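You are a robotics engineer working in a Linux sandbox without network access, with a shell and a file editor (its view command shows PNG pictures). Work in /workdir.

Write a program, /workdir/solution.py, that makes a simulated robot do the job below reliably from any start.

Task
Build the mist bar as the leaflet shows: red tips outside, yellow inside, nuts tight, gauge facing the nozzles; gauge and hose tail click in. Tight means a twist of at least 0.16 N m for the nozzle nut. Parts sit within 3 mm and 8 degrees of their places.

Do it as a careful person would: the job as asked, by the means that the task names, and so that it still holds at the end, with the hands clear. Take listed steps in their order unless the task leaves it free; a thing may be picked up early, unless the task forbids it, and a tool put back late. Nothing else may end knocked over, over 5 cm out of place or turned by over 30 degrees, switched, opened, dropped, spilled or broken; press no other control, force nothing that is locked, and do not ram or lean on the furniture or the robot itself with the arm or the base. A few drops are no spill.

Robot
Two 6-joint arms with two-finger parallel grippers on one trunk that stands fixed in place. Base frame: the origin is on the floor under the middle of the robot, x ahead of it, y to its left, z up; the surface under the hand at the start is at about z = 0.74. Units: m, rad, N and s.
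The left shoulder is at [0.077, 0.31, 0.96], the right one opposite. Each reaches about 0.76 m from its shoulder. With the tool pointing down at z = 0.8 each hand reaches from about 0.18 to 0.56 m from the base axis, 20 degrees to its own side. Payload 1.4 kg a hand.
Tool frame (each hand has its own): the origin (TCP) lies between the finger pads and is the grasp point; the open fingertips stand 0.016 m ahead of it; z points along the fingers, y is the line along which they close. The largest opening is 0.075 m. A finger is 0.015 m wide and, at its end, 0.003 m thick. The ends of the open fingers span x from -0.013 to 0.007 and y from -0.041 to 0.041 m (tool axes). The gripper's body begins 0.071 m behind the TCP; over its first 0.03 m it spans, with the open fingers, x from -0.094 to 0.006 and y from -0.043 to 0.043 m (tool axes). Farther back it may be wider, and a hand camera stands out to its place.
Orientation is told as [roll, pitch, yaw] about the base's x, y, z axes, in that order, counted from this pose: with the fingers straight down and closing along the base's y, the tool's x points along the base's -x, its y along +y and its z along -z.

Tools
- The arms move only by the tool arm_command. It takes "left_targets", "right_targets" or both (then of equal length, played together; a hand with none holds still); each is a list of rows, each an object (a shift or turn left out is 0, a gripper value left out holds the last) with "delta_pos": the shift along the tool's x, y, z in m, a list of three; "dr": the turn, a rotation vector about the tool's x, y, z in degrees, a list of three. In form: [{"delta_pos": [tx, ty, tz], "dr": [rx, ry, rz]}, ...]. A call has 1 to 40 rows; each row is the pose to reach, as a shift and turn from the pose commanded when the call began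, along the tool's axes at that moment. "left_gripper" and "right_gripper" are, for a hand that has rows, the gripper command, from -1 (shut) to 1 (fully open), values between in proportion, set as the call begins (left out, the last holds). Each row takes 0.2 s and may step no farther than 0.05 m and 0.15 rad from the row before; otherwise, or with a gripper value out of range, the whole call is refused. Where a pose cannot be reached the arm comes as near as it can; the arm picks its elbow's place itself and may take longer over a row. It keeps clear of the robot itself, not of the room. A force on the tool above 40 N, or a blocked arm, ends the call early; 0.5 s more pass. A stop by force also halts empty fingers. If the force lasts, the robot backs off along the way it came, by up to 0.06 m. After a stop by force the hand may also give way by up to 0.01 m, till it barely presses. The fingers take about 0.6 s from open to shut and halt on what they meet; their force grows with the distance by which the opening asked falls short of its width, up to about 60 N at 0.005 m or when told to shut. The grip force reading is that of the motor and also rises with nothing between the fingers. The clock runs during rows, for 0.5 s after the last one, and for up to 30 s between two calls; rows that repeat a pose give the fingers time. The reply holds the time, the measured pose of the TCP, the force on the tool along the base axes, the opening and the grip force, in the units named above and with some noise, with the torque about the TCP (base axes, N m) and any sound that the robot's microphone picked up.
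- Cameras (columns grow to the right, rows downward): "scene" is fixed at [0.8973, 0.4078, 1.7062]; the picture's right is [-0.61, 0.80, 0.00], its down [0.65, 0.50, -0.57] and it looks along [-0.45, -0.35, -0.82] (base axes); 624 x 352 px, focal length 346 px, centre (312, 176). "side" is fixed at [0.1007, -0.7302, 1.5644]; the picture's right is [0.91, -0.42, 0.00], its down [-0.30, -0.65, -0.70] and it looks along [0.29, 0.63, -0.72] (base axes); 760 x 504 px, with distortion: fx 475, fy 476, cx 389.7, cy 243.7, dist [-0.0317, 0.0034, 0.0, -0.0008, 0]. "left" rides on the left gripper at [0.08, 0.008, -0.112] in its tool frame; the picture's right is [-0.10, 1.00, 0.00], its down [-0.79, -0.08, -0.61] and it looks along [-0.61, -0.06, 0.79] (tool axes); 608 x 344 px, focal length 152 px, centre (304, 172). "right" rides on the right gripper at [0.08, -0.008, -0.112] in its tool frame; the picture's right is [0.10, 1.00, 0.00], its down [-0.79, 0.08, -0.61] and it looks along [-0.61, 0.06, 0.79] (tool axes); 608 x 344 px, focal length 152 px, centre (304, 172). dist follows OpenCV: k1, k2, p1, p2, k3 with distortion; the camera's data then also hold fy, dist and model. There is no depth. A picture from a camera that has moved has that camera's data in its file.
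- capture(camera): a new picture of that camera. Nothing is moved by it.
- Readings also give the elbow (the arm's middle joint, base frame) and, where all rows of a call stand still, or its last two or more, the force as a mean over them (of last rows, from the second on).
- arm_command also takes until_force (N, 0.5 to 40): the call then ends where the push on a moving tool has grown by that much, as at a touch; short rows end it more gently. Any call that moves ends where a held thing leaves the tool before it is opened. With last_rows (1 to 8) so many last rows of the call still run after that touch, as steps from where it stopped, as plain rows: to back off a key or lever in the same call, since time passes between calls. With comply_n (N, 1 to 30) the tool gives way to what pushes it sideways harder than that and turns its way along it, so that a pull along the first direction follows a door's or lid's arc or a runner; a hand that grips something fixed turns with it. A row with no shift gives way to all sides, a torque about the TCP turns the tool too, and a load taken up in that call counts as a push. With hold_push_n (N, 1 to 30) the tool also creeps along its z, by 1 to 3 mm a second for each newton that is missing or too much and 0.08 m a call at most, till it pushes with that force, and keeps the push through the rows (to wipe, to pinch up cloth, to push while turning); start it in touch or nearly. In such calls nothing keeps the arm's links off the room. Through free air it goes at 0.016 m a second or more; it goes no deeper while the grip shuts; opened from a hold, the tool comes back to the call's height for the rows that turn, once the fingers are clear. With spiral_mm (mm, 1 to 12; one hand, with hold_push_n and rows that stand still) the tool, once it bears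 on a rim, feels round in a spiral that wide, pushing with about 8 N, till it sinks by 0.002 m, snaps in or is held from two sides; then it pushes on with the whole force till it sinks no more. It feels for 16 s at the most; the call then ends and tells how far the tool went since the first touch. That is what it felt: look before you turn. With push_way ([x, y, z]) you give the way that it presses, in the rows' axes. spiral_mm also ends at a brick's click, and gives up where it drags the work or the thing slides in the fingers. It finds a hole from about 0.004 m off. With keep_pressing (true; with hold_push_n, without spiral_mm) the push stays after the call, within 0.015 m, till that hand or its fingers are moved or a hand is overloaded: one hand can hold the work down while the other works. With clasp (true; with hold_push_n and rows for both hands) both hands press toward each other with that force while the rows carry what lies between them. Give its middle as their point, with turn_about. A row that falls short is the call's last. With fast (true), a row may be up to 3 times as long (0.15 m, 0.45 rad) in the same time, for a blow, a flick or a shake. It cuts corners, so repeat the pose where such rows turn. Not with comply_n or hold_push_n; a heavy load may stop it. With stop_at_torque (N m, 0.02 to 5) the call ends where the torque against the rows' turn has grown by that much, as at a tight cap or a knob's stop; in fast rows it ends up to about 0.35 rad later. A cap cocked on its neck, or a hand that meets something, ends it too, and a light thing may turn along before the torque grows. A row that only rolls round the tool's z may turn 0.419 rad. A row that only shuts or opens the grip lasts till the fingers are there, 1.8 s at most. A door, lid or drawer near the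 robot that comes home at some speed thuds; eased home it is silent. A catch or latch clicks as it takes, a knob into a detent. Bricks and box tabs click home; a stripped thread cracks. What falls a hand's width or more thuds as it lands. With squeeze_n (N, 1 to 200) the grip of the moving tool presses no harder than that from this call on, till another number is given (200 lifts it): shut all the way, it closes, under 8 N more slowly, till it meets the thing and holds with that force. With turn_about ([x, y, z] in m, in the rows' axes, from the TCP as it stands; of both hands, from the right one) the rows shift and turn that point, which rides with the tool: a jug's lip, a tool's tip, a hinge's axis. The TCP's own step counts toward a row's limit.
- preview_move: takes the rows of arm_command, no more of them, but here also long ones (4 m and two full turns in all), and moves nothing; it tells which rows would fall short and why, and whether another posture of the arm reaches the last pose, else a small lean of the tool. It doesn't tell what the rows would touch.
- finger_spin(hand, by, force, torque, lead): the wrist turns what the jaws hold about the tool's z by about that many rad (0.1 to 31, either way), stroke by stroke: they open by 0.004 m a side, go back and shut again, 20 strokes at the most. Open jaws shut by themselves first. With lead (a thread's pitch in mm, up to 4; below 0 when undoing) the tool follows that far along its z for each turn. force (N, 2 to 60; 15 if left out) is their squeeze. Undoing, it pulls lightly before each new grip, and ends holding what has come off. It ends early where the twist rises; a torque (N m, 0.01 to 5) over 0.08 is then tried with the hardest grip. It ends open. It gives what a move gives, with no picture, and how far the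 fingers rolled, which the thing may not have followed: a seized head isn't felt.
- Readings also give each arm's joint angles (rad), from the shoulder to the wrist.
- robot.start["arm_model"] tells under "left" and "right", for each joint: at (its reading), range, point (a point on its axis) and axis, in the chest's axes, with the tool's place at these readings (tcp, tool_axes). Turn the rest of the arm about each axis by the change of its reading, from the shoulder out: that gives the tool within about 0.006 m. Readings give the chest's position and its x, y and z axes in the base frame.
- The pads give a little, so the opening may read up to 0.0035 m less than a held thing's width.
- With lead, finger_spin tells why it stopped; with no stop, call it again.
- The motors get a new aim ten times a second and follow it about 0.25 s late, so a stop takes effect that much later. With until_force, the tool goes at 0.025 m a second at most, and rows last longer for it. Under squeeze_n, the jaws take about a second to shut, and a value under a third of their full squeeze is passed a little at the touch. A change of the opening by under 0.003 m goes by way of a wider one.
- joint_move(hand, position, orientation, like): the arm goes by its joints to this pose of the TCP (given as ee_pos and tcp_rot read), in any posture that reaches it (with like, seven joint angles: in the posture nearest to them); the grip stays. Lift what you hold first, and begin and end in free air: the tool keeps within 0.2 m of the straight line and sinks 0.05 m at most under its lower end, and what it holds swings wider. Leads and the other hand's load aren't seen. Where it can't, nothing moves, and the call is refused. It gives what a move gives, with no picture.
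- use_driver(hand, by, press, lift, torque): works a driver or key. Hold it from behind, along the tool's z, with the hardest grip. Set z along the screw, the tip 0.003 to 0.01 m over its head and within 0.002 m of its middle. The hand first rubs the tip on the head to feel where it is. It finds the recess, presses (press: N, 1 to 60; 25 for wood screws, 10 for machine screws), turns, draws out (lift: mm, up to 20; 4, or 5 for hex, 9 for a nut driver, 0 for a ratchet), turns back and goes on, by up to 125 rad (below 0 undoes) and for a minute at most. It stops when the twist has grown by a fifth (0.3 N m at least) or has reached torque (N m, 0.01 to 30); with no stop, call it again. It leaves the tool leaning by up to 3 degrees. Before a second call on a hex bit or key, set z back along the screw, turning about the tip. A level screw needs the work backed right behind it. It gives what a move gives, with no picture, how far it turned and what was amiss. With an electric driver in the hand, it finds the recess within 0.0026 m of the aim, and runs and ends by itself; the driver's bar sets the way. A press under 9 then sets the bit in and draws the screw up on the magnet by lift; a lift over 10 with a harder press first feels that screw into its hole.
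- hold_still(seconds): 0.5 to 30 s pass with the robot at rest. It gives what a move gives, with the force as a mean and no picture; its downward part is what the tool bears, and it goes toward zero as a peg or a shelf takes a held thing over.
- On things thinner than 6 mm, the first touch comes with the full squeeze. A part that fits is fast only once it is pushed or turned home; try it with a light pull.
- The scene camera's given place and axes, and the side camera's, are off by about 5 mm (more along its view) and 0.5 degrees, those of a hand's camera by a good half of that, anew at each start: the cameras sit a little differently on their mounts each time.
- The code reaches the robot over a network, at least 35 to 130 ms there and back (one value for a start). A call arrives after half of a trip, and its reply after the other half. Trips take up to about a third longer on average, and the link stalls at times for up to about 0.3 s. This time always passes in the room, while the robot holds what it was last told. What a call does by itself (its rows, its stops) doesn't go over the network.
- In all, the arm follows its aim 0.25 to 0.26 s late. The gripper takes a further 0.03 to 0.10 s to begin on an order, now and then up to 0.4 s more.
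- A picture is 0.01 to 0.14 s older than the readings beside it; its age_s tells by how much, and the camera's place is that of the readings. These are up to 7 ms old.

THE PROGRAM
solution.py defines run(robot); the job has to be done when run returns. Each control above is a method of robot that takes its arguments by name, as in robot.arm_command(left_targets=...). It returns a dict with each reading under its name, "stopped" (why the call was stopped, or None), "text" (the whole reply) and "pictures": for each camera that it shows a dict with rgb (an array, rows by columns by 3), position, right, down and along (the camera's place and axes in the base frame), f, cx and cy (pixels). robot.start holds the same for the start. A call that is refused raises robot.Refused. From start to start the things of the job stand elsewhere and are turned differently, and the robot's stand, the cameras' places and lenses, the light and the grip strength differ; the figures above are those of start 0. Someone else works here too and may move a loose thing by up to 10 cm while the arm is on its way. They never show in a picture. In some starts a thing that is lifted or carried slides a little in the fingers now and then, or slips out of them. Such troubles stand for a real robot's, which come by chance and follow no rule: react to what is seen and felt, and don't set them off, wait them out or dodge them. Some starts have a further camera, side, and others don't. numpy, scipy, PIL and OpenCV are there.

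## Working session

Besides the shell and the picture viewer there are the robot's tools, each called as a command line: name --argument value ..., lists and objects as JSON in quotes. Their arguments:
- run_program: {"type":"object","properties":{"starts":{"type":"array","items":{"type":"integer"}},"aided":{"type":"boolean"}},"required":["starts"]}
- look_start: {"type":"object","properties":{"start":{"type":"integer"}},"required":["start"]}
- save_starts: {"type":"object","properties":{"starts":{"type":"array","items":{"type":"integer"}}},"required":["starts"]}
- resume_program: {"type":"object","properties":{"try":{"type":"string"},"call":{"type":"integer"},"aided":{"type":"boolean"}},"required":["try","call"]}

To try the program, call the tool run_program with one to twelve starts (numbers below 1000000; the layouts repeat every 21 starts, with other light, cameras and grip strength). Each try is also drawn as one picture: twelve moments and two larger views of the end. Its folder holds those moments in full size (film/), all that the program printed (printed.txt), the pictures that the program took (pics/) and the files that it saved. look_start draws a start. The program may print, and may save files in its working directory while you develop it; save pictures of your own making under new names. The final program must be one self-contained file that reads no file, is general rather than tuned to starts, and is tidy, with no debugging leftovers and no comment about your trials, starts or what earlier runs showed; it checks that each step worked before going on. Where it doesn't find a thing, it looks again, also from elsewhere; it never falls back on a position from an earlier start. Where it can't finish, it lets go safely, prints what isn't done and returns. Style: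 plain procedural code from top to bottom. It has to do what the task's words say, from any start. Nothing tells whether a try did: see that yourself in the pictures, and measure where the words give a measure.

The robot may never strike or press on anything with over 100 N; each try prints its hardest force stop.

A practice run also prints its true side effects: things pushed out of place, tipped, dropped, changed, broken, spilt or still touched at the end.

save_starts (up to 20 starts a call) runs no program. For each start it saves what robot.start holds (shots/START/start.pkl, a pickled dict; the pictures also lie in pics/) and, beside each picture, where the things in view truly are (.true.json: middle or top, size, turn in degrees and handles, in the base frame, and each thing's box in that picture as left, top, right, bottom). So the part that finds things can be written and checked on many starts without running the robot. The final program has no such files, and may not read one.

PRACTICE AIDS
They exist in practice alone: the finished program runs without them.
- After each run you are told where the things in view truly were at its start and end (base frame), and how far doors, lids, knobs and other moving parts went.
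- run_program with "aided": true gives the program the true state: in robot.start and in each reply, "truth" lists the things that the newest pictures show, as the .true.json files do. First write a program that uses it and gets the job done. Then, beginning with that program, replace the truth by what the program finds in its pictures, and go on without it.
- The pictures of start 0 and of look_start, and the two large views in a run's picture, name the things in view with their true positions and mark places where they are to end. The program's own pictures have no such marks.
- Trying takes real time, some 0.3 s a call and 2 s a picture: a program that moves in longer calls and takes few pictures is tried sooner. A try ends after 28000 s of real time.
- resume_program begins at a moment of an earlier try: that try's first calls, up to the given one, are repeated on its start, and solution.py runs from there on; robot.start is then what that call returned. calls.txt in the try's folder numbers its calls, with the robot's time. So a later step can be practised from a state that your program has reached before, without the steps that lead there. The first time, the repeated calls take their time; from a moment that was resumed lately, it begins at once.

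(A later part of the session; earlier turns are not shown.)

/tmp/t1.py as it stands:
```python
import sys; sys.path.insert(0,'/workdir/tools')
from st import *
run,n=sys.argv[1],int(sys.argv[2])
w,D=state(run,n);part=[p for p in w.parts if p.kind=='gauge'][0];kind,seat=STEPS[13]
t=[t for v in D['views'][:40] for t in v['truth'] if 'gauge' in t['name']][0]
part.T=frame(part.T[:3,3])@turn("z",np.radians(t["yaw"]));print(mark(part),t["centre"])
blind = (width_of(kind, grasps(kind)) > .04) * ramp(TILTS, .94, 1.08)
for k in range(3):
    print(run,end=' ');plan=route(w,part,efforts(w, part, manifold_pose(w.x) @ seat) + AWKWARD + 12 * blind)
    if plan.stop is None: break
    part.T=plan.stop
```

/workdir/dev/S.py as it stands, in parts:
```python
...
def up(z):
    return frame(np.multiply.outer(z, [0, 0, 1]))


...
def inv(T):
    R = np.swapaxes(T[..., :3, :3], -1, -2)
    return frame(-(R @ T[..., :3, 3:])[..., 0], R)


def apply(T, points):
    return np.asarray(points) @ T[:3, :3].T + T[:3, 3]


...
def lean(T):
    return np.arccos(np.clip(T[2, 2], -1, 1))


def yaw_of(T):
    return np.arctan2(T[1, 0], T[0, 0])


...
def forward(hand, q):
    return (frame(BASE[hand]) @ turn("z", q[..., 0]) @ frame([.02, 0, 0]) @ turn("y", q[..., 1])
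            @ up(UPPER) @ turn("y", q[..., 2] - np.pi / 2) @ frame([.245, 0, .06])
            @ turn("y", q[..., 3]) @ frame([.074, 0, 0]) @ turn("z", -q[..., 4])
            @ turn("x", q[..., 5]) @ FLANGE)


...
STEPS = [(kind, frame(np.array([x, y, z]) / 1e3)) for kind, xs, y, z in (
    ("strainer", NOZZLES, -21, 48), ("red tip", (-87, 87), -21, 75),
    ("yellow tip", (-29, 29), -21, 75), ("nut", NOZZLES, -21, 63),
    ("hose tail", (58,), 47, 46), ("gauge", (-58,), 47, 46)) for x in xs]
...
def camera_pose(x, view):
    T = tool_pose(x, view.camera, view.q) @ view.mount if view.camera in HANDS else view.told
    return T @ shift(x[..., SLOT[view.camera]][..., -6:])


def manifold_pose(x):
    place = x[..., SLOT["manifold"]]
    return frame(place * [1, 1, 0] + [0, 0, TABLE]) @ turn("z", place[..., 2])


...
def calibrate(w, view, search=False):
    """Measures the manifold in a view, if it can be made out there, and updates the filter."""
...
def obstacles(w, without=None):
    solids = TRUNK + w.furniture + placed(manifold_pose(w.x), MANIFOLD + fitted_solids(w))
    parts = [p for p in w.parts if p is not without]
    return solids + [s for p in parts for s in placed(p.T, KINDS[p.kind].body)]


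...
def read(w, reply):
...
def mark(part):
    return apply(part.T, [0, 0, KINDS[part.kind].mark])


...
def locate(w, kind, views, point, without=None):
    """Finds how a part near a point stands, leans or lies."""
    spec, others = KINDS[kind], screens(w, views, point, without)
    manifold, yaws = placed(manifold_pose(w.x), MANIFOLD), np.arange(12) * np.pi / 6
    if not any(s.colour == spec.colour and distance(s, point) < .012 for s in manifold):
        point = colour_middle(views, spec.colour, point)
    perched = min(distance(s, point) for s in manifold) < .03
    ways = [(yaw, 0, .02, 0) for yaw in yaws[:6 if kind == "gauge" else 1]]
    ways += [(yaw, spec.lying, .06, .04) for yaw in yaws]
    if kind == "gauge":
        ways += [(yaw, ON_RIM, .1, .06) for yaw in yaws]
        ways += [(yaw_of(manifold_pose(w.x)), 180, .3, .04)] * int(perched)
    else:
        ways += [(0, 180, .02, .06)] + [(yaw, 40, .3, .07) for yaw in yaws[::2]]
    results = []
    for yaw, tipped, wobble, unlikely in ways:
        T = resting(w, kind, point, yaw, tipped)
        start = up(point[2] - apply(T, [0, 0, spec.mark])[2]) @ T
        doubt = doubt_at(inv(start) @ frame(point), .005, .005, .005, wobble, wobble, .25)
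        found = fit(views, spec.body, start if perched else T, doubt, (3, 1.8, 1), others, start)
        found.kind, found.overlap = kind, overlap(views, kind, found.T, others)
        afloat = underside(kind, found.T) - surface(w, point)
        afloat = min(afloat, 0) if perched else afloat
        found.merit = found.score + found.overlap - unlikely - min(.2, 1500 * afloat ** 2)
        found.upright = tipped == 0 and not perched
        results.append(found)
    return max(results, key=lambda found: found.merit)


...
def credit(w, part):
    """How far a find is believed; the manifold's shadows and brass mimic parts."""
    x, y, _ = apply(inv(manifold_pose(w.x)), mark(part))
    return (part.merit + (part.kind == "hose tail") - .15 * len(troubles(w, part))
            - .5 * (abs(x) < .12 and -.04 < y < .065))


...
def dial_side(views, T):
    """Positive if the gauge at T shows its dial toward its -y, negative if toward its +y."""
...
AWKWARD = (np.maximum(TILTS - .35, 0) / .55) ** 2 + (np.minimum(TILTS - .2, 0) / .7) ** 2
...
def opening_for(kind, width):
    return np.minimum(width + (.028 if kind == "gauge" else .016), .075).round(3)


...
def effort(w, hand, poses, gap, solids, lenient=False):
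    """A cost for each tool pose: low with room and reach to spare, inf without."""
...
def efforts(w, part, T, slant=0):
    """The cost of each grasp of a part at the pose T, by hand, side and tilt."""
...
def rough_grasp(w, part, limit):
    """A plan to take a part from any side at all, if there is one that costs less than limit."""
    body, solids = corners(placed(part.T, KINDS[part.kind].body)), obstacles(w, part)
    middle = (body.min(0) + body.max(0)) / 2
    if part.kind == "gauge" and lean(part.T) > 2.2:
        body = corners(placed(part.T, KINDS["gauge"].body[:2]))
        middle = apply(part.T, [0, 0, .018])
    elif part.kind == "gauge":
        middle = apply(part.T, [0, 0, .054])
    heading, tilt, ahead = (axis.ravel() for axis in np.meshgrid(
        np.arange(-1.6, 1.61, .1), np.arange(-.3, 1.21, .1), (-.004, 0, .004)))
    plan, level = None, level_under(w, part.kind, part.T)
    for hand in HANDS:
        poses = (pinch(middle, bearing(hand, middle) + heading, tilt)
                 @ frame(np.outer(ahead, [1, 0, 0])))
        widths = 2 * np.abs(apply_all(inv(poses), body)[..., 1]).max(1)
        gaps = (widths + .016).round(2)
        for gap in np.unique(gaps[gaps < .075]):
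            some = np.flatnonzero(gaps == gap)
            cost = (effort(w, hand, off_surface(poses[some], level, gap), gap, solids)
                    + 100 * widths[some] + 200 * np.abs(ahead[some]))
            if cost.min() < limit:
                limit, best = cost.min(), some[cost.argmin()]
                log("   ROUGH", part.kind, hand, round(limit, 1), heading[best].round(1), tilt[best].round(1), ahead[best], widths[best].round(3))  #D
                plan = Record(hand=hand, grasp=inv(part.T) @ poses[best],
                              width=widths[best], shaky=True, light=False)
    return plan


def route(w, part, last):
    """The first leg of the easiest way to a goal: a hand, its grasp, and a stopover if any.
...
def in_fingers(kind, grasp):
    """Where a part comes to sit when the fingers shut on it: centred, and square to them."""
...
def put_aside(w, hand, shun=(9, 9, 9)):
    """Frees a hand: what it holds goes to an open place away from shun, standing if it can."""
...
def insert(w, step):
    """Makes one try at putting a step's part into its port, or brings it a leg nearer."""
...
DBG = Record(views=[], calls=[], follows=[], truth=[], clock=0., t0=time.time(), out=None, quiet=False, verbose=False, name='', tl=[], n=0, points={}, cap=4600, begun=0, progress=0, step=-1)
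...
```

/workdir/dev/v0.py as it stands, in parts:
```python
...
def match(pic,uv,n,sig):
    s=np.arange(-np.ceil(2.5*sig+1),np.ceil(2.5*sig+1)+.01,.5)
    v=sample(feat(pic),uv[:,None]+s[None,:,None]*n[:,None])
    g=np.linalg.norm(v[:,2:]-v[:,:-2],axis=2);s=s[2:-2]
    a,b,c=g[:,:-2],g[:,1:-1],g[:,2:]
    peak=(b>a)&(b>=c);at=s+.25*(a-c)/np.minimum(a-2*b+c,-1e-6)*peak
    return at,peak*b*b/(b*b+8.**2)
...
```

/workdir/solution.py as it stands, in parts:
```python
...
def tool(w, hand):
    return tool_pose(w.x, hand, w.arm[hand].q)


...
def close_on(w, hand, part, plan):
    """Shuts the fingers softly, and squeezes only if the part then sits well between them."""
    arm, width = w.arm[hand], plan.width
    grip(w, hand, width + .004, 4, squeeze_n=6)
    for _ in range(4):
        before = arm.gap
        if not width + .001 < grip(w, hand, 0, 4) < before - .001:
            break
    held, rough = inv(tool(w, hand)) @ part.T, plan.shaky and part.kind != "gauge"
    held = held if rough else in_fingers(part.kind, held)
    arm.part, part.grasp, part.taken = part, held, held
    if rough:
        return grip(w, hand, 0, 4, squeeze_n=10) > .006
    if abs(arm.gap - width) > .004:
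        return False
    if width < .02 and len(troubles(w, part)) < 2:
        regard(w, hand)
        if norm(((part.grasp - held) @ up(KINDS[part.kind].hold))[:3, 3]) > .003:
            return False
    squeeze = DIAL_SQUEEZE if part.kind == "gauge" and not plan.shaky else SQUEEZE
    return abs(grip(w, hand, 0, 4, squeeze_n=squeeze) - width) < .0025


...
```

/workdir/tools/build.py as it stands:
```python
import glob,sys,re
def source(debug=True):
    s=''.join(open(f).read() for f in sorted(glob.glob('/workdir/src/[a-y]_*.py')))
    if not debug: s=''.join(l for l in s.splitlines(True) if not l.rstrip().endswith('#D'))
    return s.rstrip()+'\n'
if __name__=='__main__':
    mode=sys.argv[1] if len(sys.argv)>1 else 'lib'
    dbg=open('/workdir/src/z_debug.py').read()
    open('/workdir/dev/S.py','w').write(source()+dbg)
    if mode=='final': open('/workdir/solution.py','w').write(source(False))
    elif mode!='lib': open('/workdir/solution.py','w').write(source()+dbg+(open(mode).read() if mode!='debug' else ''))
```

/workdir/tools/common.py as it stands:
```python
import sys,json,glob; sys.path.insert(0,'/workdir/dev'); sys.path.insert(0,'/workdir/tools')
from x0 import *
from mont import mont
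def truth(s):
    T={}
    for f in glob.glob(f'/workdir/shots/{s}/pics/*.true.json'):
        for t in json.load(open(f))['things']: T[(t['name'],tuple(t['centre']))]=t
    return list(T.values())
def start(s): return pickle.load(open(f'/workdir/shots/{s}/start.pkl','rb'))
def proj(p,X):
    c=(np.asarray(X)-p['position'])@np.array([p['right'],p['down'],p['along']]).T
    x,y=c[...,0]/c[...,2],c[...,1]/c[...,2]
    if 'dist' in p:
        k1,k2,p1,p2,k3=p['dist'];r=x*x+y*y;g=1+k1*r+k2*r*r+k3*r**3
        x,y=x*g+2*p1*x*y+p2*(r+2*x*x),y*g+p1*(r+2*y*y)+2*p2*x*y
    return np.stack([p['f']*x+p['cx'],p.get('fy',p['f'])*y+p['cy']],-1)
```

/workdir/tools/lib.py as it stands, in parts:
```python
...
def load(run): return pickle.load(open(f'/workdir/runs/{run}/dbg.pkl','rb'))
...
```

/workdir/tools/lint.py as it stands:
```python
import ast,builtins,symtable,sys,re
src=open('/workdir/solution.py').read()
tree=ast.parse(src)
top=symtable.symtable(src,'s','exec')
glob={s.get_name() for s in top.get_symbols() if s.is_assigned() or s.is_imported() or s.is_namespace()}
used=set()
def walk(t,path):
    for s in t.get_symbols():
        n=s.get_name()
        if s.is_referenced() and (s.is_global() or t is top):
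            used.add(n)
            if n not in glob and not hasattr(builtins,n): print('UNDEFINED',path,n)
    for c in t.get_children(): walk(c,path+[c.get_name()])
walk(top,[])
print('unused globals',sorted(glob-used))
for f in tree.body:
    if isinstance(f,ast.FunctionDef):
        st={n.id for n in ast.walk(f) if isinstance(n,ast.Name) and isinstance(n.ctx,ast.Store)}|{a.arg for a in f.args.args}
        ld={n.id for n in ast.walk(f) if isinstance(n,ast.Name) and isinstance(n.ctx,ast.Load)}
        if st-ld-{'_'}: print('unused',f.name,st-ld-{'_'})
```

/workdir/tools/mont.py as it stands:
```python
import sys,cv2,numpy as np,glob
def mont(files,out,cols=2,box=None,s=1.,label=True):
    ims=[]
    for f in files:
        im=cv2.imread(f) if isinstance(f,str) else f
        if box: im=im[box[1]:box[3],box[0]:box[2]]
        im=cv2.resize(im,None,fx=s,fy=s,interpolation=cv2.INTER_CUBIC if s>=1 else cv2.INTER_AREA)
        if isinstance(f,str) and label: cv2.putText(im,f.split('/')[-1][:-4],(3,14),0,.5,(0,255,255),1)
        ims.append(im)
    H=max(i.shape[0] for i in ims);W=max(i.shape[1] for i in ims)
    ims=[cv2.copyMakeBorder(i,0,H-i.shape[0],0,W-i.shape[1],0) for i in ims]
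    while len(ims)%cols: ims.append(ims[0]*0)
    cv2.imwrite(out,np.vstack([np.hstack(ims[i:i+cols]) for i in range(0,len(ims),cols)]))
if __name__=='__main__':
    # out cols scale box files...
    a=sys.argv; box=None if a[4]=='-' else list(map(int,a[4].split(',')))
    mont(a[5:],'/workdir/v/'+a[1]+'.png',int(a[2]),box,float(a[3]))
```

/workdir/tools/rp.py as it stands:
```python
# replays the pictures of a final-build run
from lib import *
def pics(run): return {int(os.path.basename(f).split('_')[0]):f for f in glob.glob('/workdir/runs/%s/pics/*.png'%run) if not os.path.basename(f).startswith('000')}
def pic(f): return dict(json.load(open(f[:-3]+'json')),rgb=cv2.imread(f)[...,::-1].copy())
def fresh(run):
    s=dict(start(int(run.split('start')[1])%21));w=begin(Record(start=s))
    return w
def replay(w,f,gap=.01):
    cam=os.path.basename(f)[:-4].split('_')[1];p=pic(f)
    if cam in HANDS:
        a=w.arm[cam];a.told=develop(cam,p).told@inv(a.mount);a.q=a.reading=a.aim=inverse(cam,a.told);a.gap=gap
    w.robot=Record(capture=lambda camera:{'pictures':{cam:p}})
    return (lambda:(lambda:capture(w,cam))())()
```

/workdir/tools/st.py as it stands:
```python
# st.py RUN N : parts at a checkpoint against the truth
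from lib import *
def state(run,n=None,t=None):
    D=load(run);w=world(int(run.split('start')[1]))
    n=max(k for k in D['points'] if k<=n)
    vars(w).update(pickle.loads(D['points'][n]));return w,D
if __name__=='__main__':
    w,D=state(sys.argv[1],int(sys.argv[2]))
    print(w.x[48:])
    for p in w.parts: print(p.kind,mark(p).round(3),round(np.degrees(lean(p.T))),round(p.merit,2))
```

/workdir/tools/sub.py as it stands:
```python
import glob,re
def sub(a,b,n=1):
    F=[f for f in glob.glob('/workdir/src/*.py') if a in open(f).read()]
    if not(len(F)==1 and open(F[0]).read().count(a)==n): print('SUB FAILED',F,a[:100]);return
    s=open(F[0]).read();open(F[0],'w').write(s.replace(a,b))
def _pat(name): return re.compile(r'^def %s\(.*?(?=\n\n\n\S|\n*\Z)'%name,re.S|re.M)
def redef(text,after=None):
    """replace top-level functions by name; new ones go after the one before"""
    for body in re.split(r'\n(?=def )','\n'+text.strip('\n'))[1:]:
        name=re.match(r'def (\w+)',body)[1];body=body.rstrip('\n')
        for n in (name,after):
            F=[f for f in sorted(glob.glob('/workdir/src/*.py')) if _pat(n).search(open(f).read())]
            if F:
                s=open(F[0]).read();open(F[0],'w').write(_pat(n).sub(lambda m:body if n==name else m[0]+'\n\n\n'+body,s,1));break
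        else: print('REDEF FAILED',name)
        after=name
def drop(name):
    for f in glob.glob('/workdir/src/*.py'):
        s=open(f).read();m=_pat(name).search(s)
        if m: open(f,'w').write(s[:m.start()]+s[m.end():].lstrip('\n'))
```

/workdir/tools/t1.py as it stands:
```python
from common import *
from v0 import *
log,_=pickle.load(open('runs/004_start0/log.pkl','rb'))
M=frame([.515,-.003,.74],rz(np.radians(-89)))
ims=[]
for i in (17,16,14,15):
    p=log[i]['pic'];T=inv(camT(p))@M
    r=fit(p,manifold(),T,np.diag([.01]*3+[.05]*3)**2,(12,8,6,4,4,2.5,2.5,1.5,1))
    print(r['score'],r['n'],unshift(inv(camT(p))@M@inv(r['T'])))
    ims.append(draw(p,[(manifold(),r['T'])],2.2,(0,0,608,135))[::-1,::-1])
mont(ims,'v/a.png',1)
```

```bash
cd /workdir && sed -i 's/^if np.cos(yaw_of.*/part.T=frame(part.T[:3,3])@turn("z",np.radians(t["yaw"]));print(mark(part),t["centre"])/' /tmp/t1.py && for a in "040_start169 885" "041_start175 906" "041_start172 974" "041_start201 1212"; do python /tmp/t1.py $a > "/tmp/o_$a" 2>&1 & done; wait; cat /tmp/o_04*; rm /tmp/o_04*
cat > /tmp/t3.py <<'EOF'
import sys; sys.path.insert(0,'/workdir/tools')
from rp import *
w,V,V2=pickle.load(open('/tmp/w211.pkl','rb'))
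def show(p): print(apply(p.T,[0,0,.0395]).round(4),p.T[:3,2].round(2),'merit %.2f %.2f %.2f'%(p.merit,p.score,p.overlap),round(credit(w,p),2))
part=w.parts[0];P=pics('042_start211');N=[n for n in sorted(P) if 1231<n<1250];print(N)
DBG.quiet=True
V3=[replay(w,P[n]) for n in N[:3]]
for v in V3: calibrate(w,v,False)
for v in V3+V2: v.pose=camera_pose(w.x,v)
DBG.quiet=False
for vs in (V3[:2],V3,V2[1:3],V2[2:5]): f=locate(w,'gauge',vs,mark(part),part);show(f);print(dial_side(vs,f.T))
kind,seat=STEPS[13];p0=Record(kind='gauge',T=manifold_pose(w.x)@seat@up(.014))
show(locate(w,'gauge',V2[3:5],mark(p0),part))
part.T=f.T
plan=route(w,part,efforts(w, part, manifold_pose(w.x) @ seat) + AWKWARD);print(plan)
hand=plan.hand;part.grasp=in_fingers('gauge',inv(plan.grasp));part.opening=opening_for('gauge',plan.width);print(part.grasp,part.opening)
w.arm[hand].part=part;w.parts=[];w.arm[hand].gap=.016
print('room',effort(w,hand,(part.T@plan.grasp)[None],part.opening,obstacles(w)))
S.travel=lambda w,h,T,o=None:(print('travel',(T@part.grasp).round(2),180-np.degrees(lean(T))),sys.exit())
put_aside(w,hand)
EOF
python /tmp/t3.py
```

```text
[0.6551 0.423  0.7659] [0.654, 0.421, 0.787]
040_start169    0    route gauge left tilt 56 cost 0.8 8.6 slant 0.0 side 0 VIA [0.428 0.534 0.74 ] 0
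040_start169    0    route gauge left tilt 35 cost 1.0 1.3 slant 0.0 side 1 
[ 0.4764 -0.0463  0.7585] [0.474, -0.046, 0.779]
041_start172    0    route gauge right tilt 56 cost 1.4 8.0 slant 0.0 side 1 
[0.6921 0.213  0.7582] [0.696, 0.218, 0.779]
041_start175    0    route gauge left tilt 58 cost 1.0 9.2 slant 0.0 side 2 VIA [0.424 0.05  0.74 ] 0
041_start175    0    route gauge right tilt 35 cost 0.4 1.0 slant 0.0 side 2 
[0.7904 0.2477 0.7574] [0.789, 0.249, 0.779]
041_start201    0    route gauge left tilt 66 cost 3.0 5.3 slant 0.0 side 0 
[1232, 1234, 1236, 1238, 1240, 1242]
[0.537  0.1057 0.8098] [-0.89 -0.07  0.45] merit 0.88 0.36 0.58 0.38
   0    dial 1 -0.76 [0.065 0.346 0.644]
-0.763572017117943
[0.5488 0.1073 0.7797] [ 0.07  0.18 -0.98] merit 1.06 0.54 0.56 0.56
   0    dial 0 -0.77 [0.003 0.047 0.228]
-0.39605668927643856
[0.5482 0.1071 0.7796] [ 0.03  0.19 -0.98] merit 1.18 0.63 0.59 0.68
0
[0.5348 0.1235 0.8162] [-0.46  0.75  0.48] merit 0.85 0.32 0.59 0.35
   0    dial 20 -0.55 [0.038 0.312 0.653]
   0    dial 21 -0.5 [0.043 0.287 0.69 ]
-1.0538904610100066
[0.5601 0.1026 0.7987] [-0.77 -0.53  0.35] merit 0.72 0.32 0.46 0.22
   0    route gauge left tilt -50 cost 1.7 9.2 slant 0.0 side 2 
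namespace(hand='left', grasp=array([[ 0.6428, -0.    ,  0.766 , -0.0084],
       [-0.    , -1.    , -0.    ,  0.    ],
       [ 0.766 ,  0.    , -0.6428,  0.0641],
       [ 0.    ,  0.    ,  0.    ,  1.    ]]), width=np.float64(0.0216), stop=None, shaky=np.False_, light=np.True_)
[[ 0.6428  0.      0.766  -0.0437]
 [ 0.     -1.      0.      0.    ]
 [ 0.766   0.     -0.6428  0.0476]
 [ 0.      0.      0.      1.    ]] 0.05
room [0.8563]
   0    bring cost 0.8
travel [[-0.    1.    0.    0.42]
 [-1.   -0.   -0.    0.2 ]
 [ 0.    0.    1.    0.76]
 [ 0.    0.    0.    1.  ]] 50.0
```

```bash
cd /workdir && cat > /tmp/e.py <<'EOF'
import sys; sys.path.insert(0,'/workdir/tools')
from sub import *
sub('''        ways += [(yaw_of(manifold_pose(w.x)), 180, .3, .04)] * int(perched)
''','',1)
sub('''    results = []
    for yaw, tipped, wobble, unlikely in ways:
''','''    ways, results, bar = [(point, *way) for way in ways], [], manifold_pose(w.x)
    if kind == "gauge" and perched:                 # it may be head down between the two rails
        ways += [(apply(bar, [x, .0135, .061]), yaw_of(bar), 180, .3, .04)
                 for x in apply(inv(bar), point)[0] + np.linspace(-.012, .012, 5)]
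    for point, yaw, tipped, wobble, unlikely in ways:
''',1)
EOF
python /tmp/e.py; python tools/build.py; python /tmp/t3.py
```

```text
[1232, 1234, 1236, 1238, 1240, 1242]
[0.5483 0.1059 0.7789] [ 0.04  0.13 -0.99] merit 0.96 0.54 0.47 0.46
   0    dial 0 -0.8 [0.002 0.04  0.219]
-0.3664100156440776
[0.5475 0.1073 0.7794] [ 0.03  0.19 -0.98] merit 1.15 0.62 0.56 0.65
   0    dial 0 -0.8 [0.003 0.035 0.209]
-0.31311274112434145
[0.5482 0.1071 0.7796] [ 0.04  0.19 -0.98] merit 1.19 0.63 0.59 0.69
   0    dial 20 -0.46 [0.046 0.167 0.273]
-0.3790444260692292
[0.5484 0.1073 0.7797] [ 0.05  0.19 -0.98] merit 1.15 0.59 0.60 0.65
   0    dial 20 -0.45 [0.048 0.154 0.248]
-0.2911801149315105
[0.5475 0.1029 0.7788] [ 0.03  0.04 -1.  ] merit 1.03 0.41 0.66 0.53
   0    ROUGH gauge left 5.2 -1.1 0.6 0.0 0.018
   0    ROUGH gauge left 3.5 0.9 0.6 0.0 0.024
namespace(hand='left', grasp=array([[ 0.4773, -0.8735, -0.0954,  0.001 ],
       [ 0.7628,  0.4658, -0.4485,  0.0049],
       [ 0.4363,  0.1413,  0.8887,  0.0082],
       [ 0.    ,  0.    ,  0.    ,  1.    ]]), width=np.float64(0.024144271873596967), shaky=True, light=False)
[[ 0.4773  0.7628  0.4363 -0.0079]
 [-0.8735  0.4658  0.1413 -0.0081]
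 [-0.0954 -0.4485  0.8887 -0.005 ]
 [ 0.      0.      0.      1.    ]] 0.052
room [2.9599]
   0    bring cost inf
   0    bring cost inf
   0    bring cost inf
   0    bring cost 4.1
travel [[-0.79 -0.61 -0.09  0.42]
 [-0.61  0.77  0.19  0.14]
 [-0.05  0.2  -0.98  0.84]
 [ 0.    0.    0.    1.  ]] 17.18873385392476
```

```bash
cd /workdir && cat > /tmp/e.py <<'EOF'
import sys; sys.path.insert(0,'/workdir/tools')
from sub import *
redef('''def head_down(part):
    return part.kind == "gauge" and lean(part.T) > 2.2
''','mark')
sub('''    if part.kind == "gauge" and lean(part.T) > 2.2:
        body =''','''    if head_down(part):
        body =''',1)
sub('''    held, rough = inv(tool(w, hand)) @ part.T, plan.shaky and part.kind != "gauge"
''','''    rough = plan.shaky and (part.kind != "gauge" or head_down(part))
    held = inv(tool(w, hand)) @ part.T
''',1)
EOF
python /tmp/e.py; python tools/build.py final && awk 'length>100' solution.py && python tools/lint.py && python -c "import solution" && diff /tmp/solution_042.py solution.py; python /tmp/t3.py | grep ROUGH
```

```text
unused globals ['run']
1022a1023,1026
> def head_down(part):
>     return part.kind == "gauge" and lean(part.T) > 2.2
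> 
> 
1085,1086c1089,1093
<     results = []
<     for yaw, tipped, wobble, unlikely in ways:
---
>     ways, results, bar = [(point, *way) for way in ways], [], manifold_pose(w.x)
>     if kind == "gauge" and perched:                 # it may be head down between the two rails
>         ways += [(apply(bar, [x, .0135, .061]), yaw_of(bar), 180, .3, .04)
>                  for x in apply(inv(bar), point)[0] + np.linspace(-.012, .012, 5)]
>     for point, yaw, tipped, wobble, unlikely in ways:
1418c1425,1428
<     if part.kind == "gauge":
---
>     if head_down(part):
>         body = corners(placed(part.T, KINDS["gauge"].body[:2]))
>         middle = apply(part.T, [0, 0, .018])
>     elif part.kind == "gauge":
1435c1445
<                               width=widths[best], shaky=True)
---
>                               width=widths[best], shaky=True, light=False)
1464c1474
<             grasp = grasps(part.kind, slants[best])[best[1:]]
---
>             grasp, slanted = grasps(part.kind, slants[best])[best[1:]], slants[best] != 0
1466c1476
<                           stop=stops[stop], shaky=gauge and slants[best] != 0)
---
>                           stop=stops[stop], shaky=gauge and slanted, light=gauge != slanted)
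1489c1499
< DIAL_SQUEEZE = 18                                   # N; a hard grip can fling the round dial away
---
> LIGHT_SQUEEZE = 18                                  # N, where a hard grip might fling a part away
1534c1544,1545
<     held, rough = inv(tool(w, hand)) @ part.T, plan.shaky and part.kind != "gauge"
---
>     rough = plan.shaky and (part.kind != "gauge" or head_down(part))
>     held = inv(tool(w, hand)) @ part.T
1545c1556
<     squeeze = DIAL_SQUEEZE if part.kind == "gauge" and not plan.shaky else SQUEEZE
---
>     squeeze = LIGHT_SQUEEZE if plan.light else SQUEEZE
1563c1574,1575
<         if not there or norm(miss) < .001 * 1.7 ** nudges or attempt == 5:
---
>         short = miss[:2] @ goal[:2, 2]
>         if not there or norm(miss) < .001 * 1.7 ** nudges and short < .0015 or attempt == 5:
1571c1583
<     return there and norm(miss * [1, 1, .5]) < .004
---
>     return there and norm(miss * [1, 1, .5]) < .004 and short < .0025
1745,1746c1757,1758
<     """Pushes the held part down, harder and harder, until it clicks."""
<     force = 3
---
>     """Pushes the held part down, harder and harder, until it clicks; else draws it up again."""
>     arm, force = w.arm[hand], 3
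1748c1760
<         if "snap" in w.heard or force > 20 or w.arm[hand].adrift:
---
>         if "snap" in w.heard or force > (15 if troubles(w, arm.part) else 9) or arm.adrift:
1751a1764,1768
>     ease(w, hand)
>     if "snap" in w.heard:
>         return True
>     rise(w, hand, .03, step=.003)
>     return False
2036c2053,2054
<     hand = pick_up(w, part, efforts(w, part, manifold_pose(w.x) @ seat) + AWKWARD)
---
>     blind = (width_of(kind, grasps(kind)) > .04) * ramp(TILTS, .94, 1.08)   # the lean doesn't show
>     hand = pick_up(w, part, efforts(w, part, manifold_pose(w.x) @ seat) + AWKWARD + 12 * blind)
2041c2059
<     if holds(w, hand) and not entered:
---
>     if not (entered and (kind not in CLICK_IN or press_home(w, hand))) and holds(w, hand):
2045,2046d2062
<     if entered and kind in CLICK_IN:
<         press_home(w, hand)
2081c2097
<     while (jobs := to_do(w)) and tried.count(jobs[0]) < 20 and w.in_vain < 3:
---
>     while (jobs := to_do(w)) and tried.count(jobs[0]) < 14 and w.in_vain < 3:
   0    ROUGH gauge left 5.2 -1.1 0.6 0.0 0.018
   0    ROUGH gauge left 3.5 0.9 0.6 0.0 0.024
```

```bash
cd /workdir && cat > /tmp/ds3.py <<'EOF'
import sys; sys.path.insert(0,'/workdir/tools')
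from lib import *
import re
rows=[]
for f in sorted(glob.glob('/workdir/runs/0[34]*_start*/out.txt')):
    name=f.split('/')[3]
    try: D=load(name)
    except Exception: continue
    L=open(f).read().splitlines();C=D['calls'];tc=np.array([c['clock'] for c in C]);last=None
    for l in L:
        m=re.match(r'\s*(\d+) +take (\d) \[([^\]]*)\]',l)
        if m: last=int(m[1]),int(m[2]),np.array(m[3].split(),float)
        m=re.match(r'\s*(\d+) +(gap \S+ \S+|dragged)',l)
        if m and last:
            c=C[np.searchsorted(tc,last[0]+.4)-1];T=forward(c['hand'],c['q'])
            rows.append((name,last[0],last[1],m[2],round(last[2][:2]@T[:2,2],1),round(180-np.degrees(lean(T)))));last=None
print(len(rows))
for r in rows:
    if r[4]>1.5: print(r)
EOF
python /tmp/ds3.py
```

```text
1243
('035_start88', 964, 4, 'gap 0.0286 0.028', np.float64(1.6), 50)
('037_start182', 762, 3, 'gap 0.0109 0.011', np.float64(1.8), 50)
```

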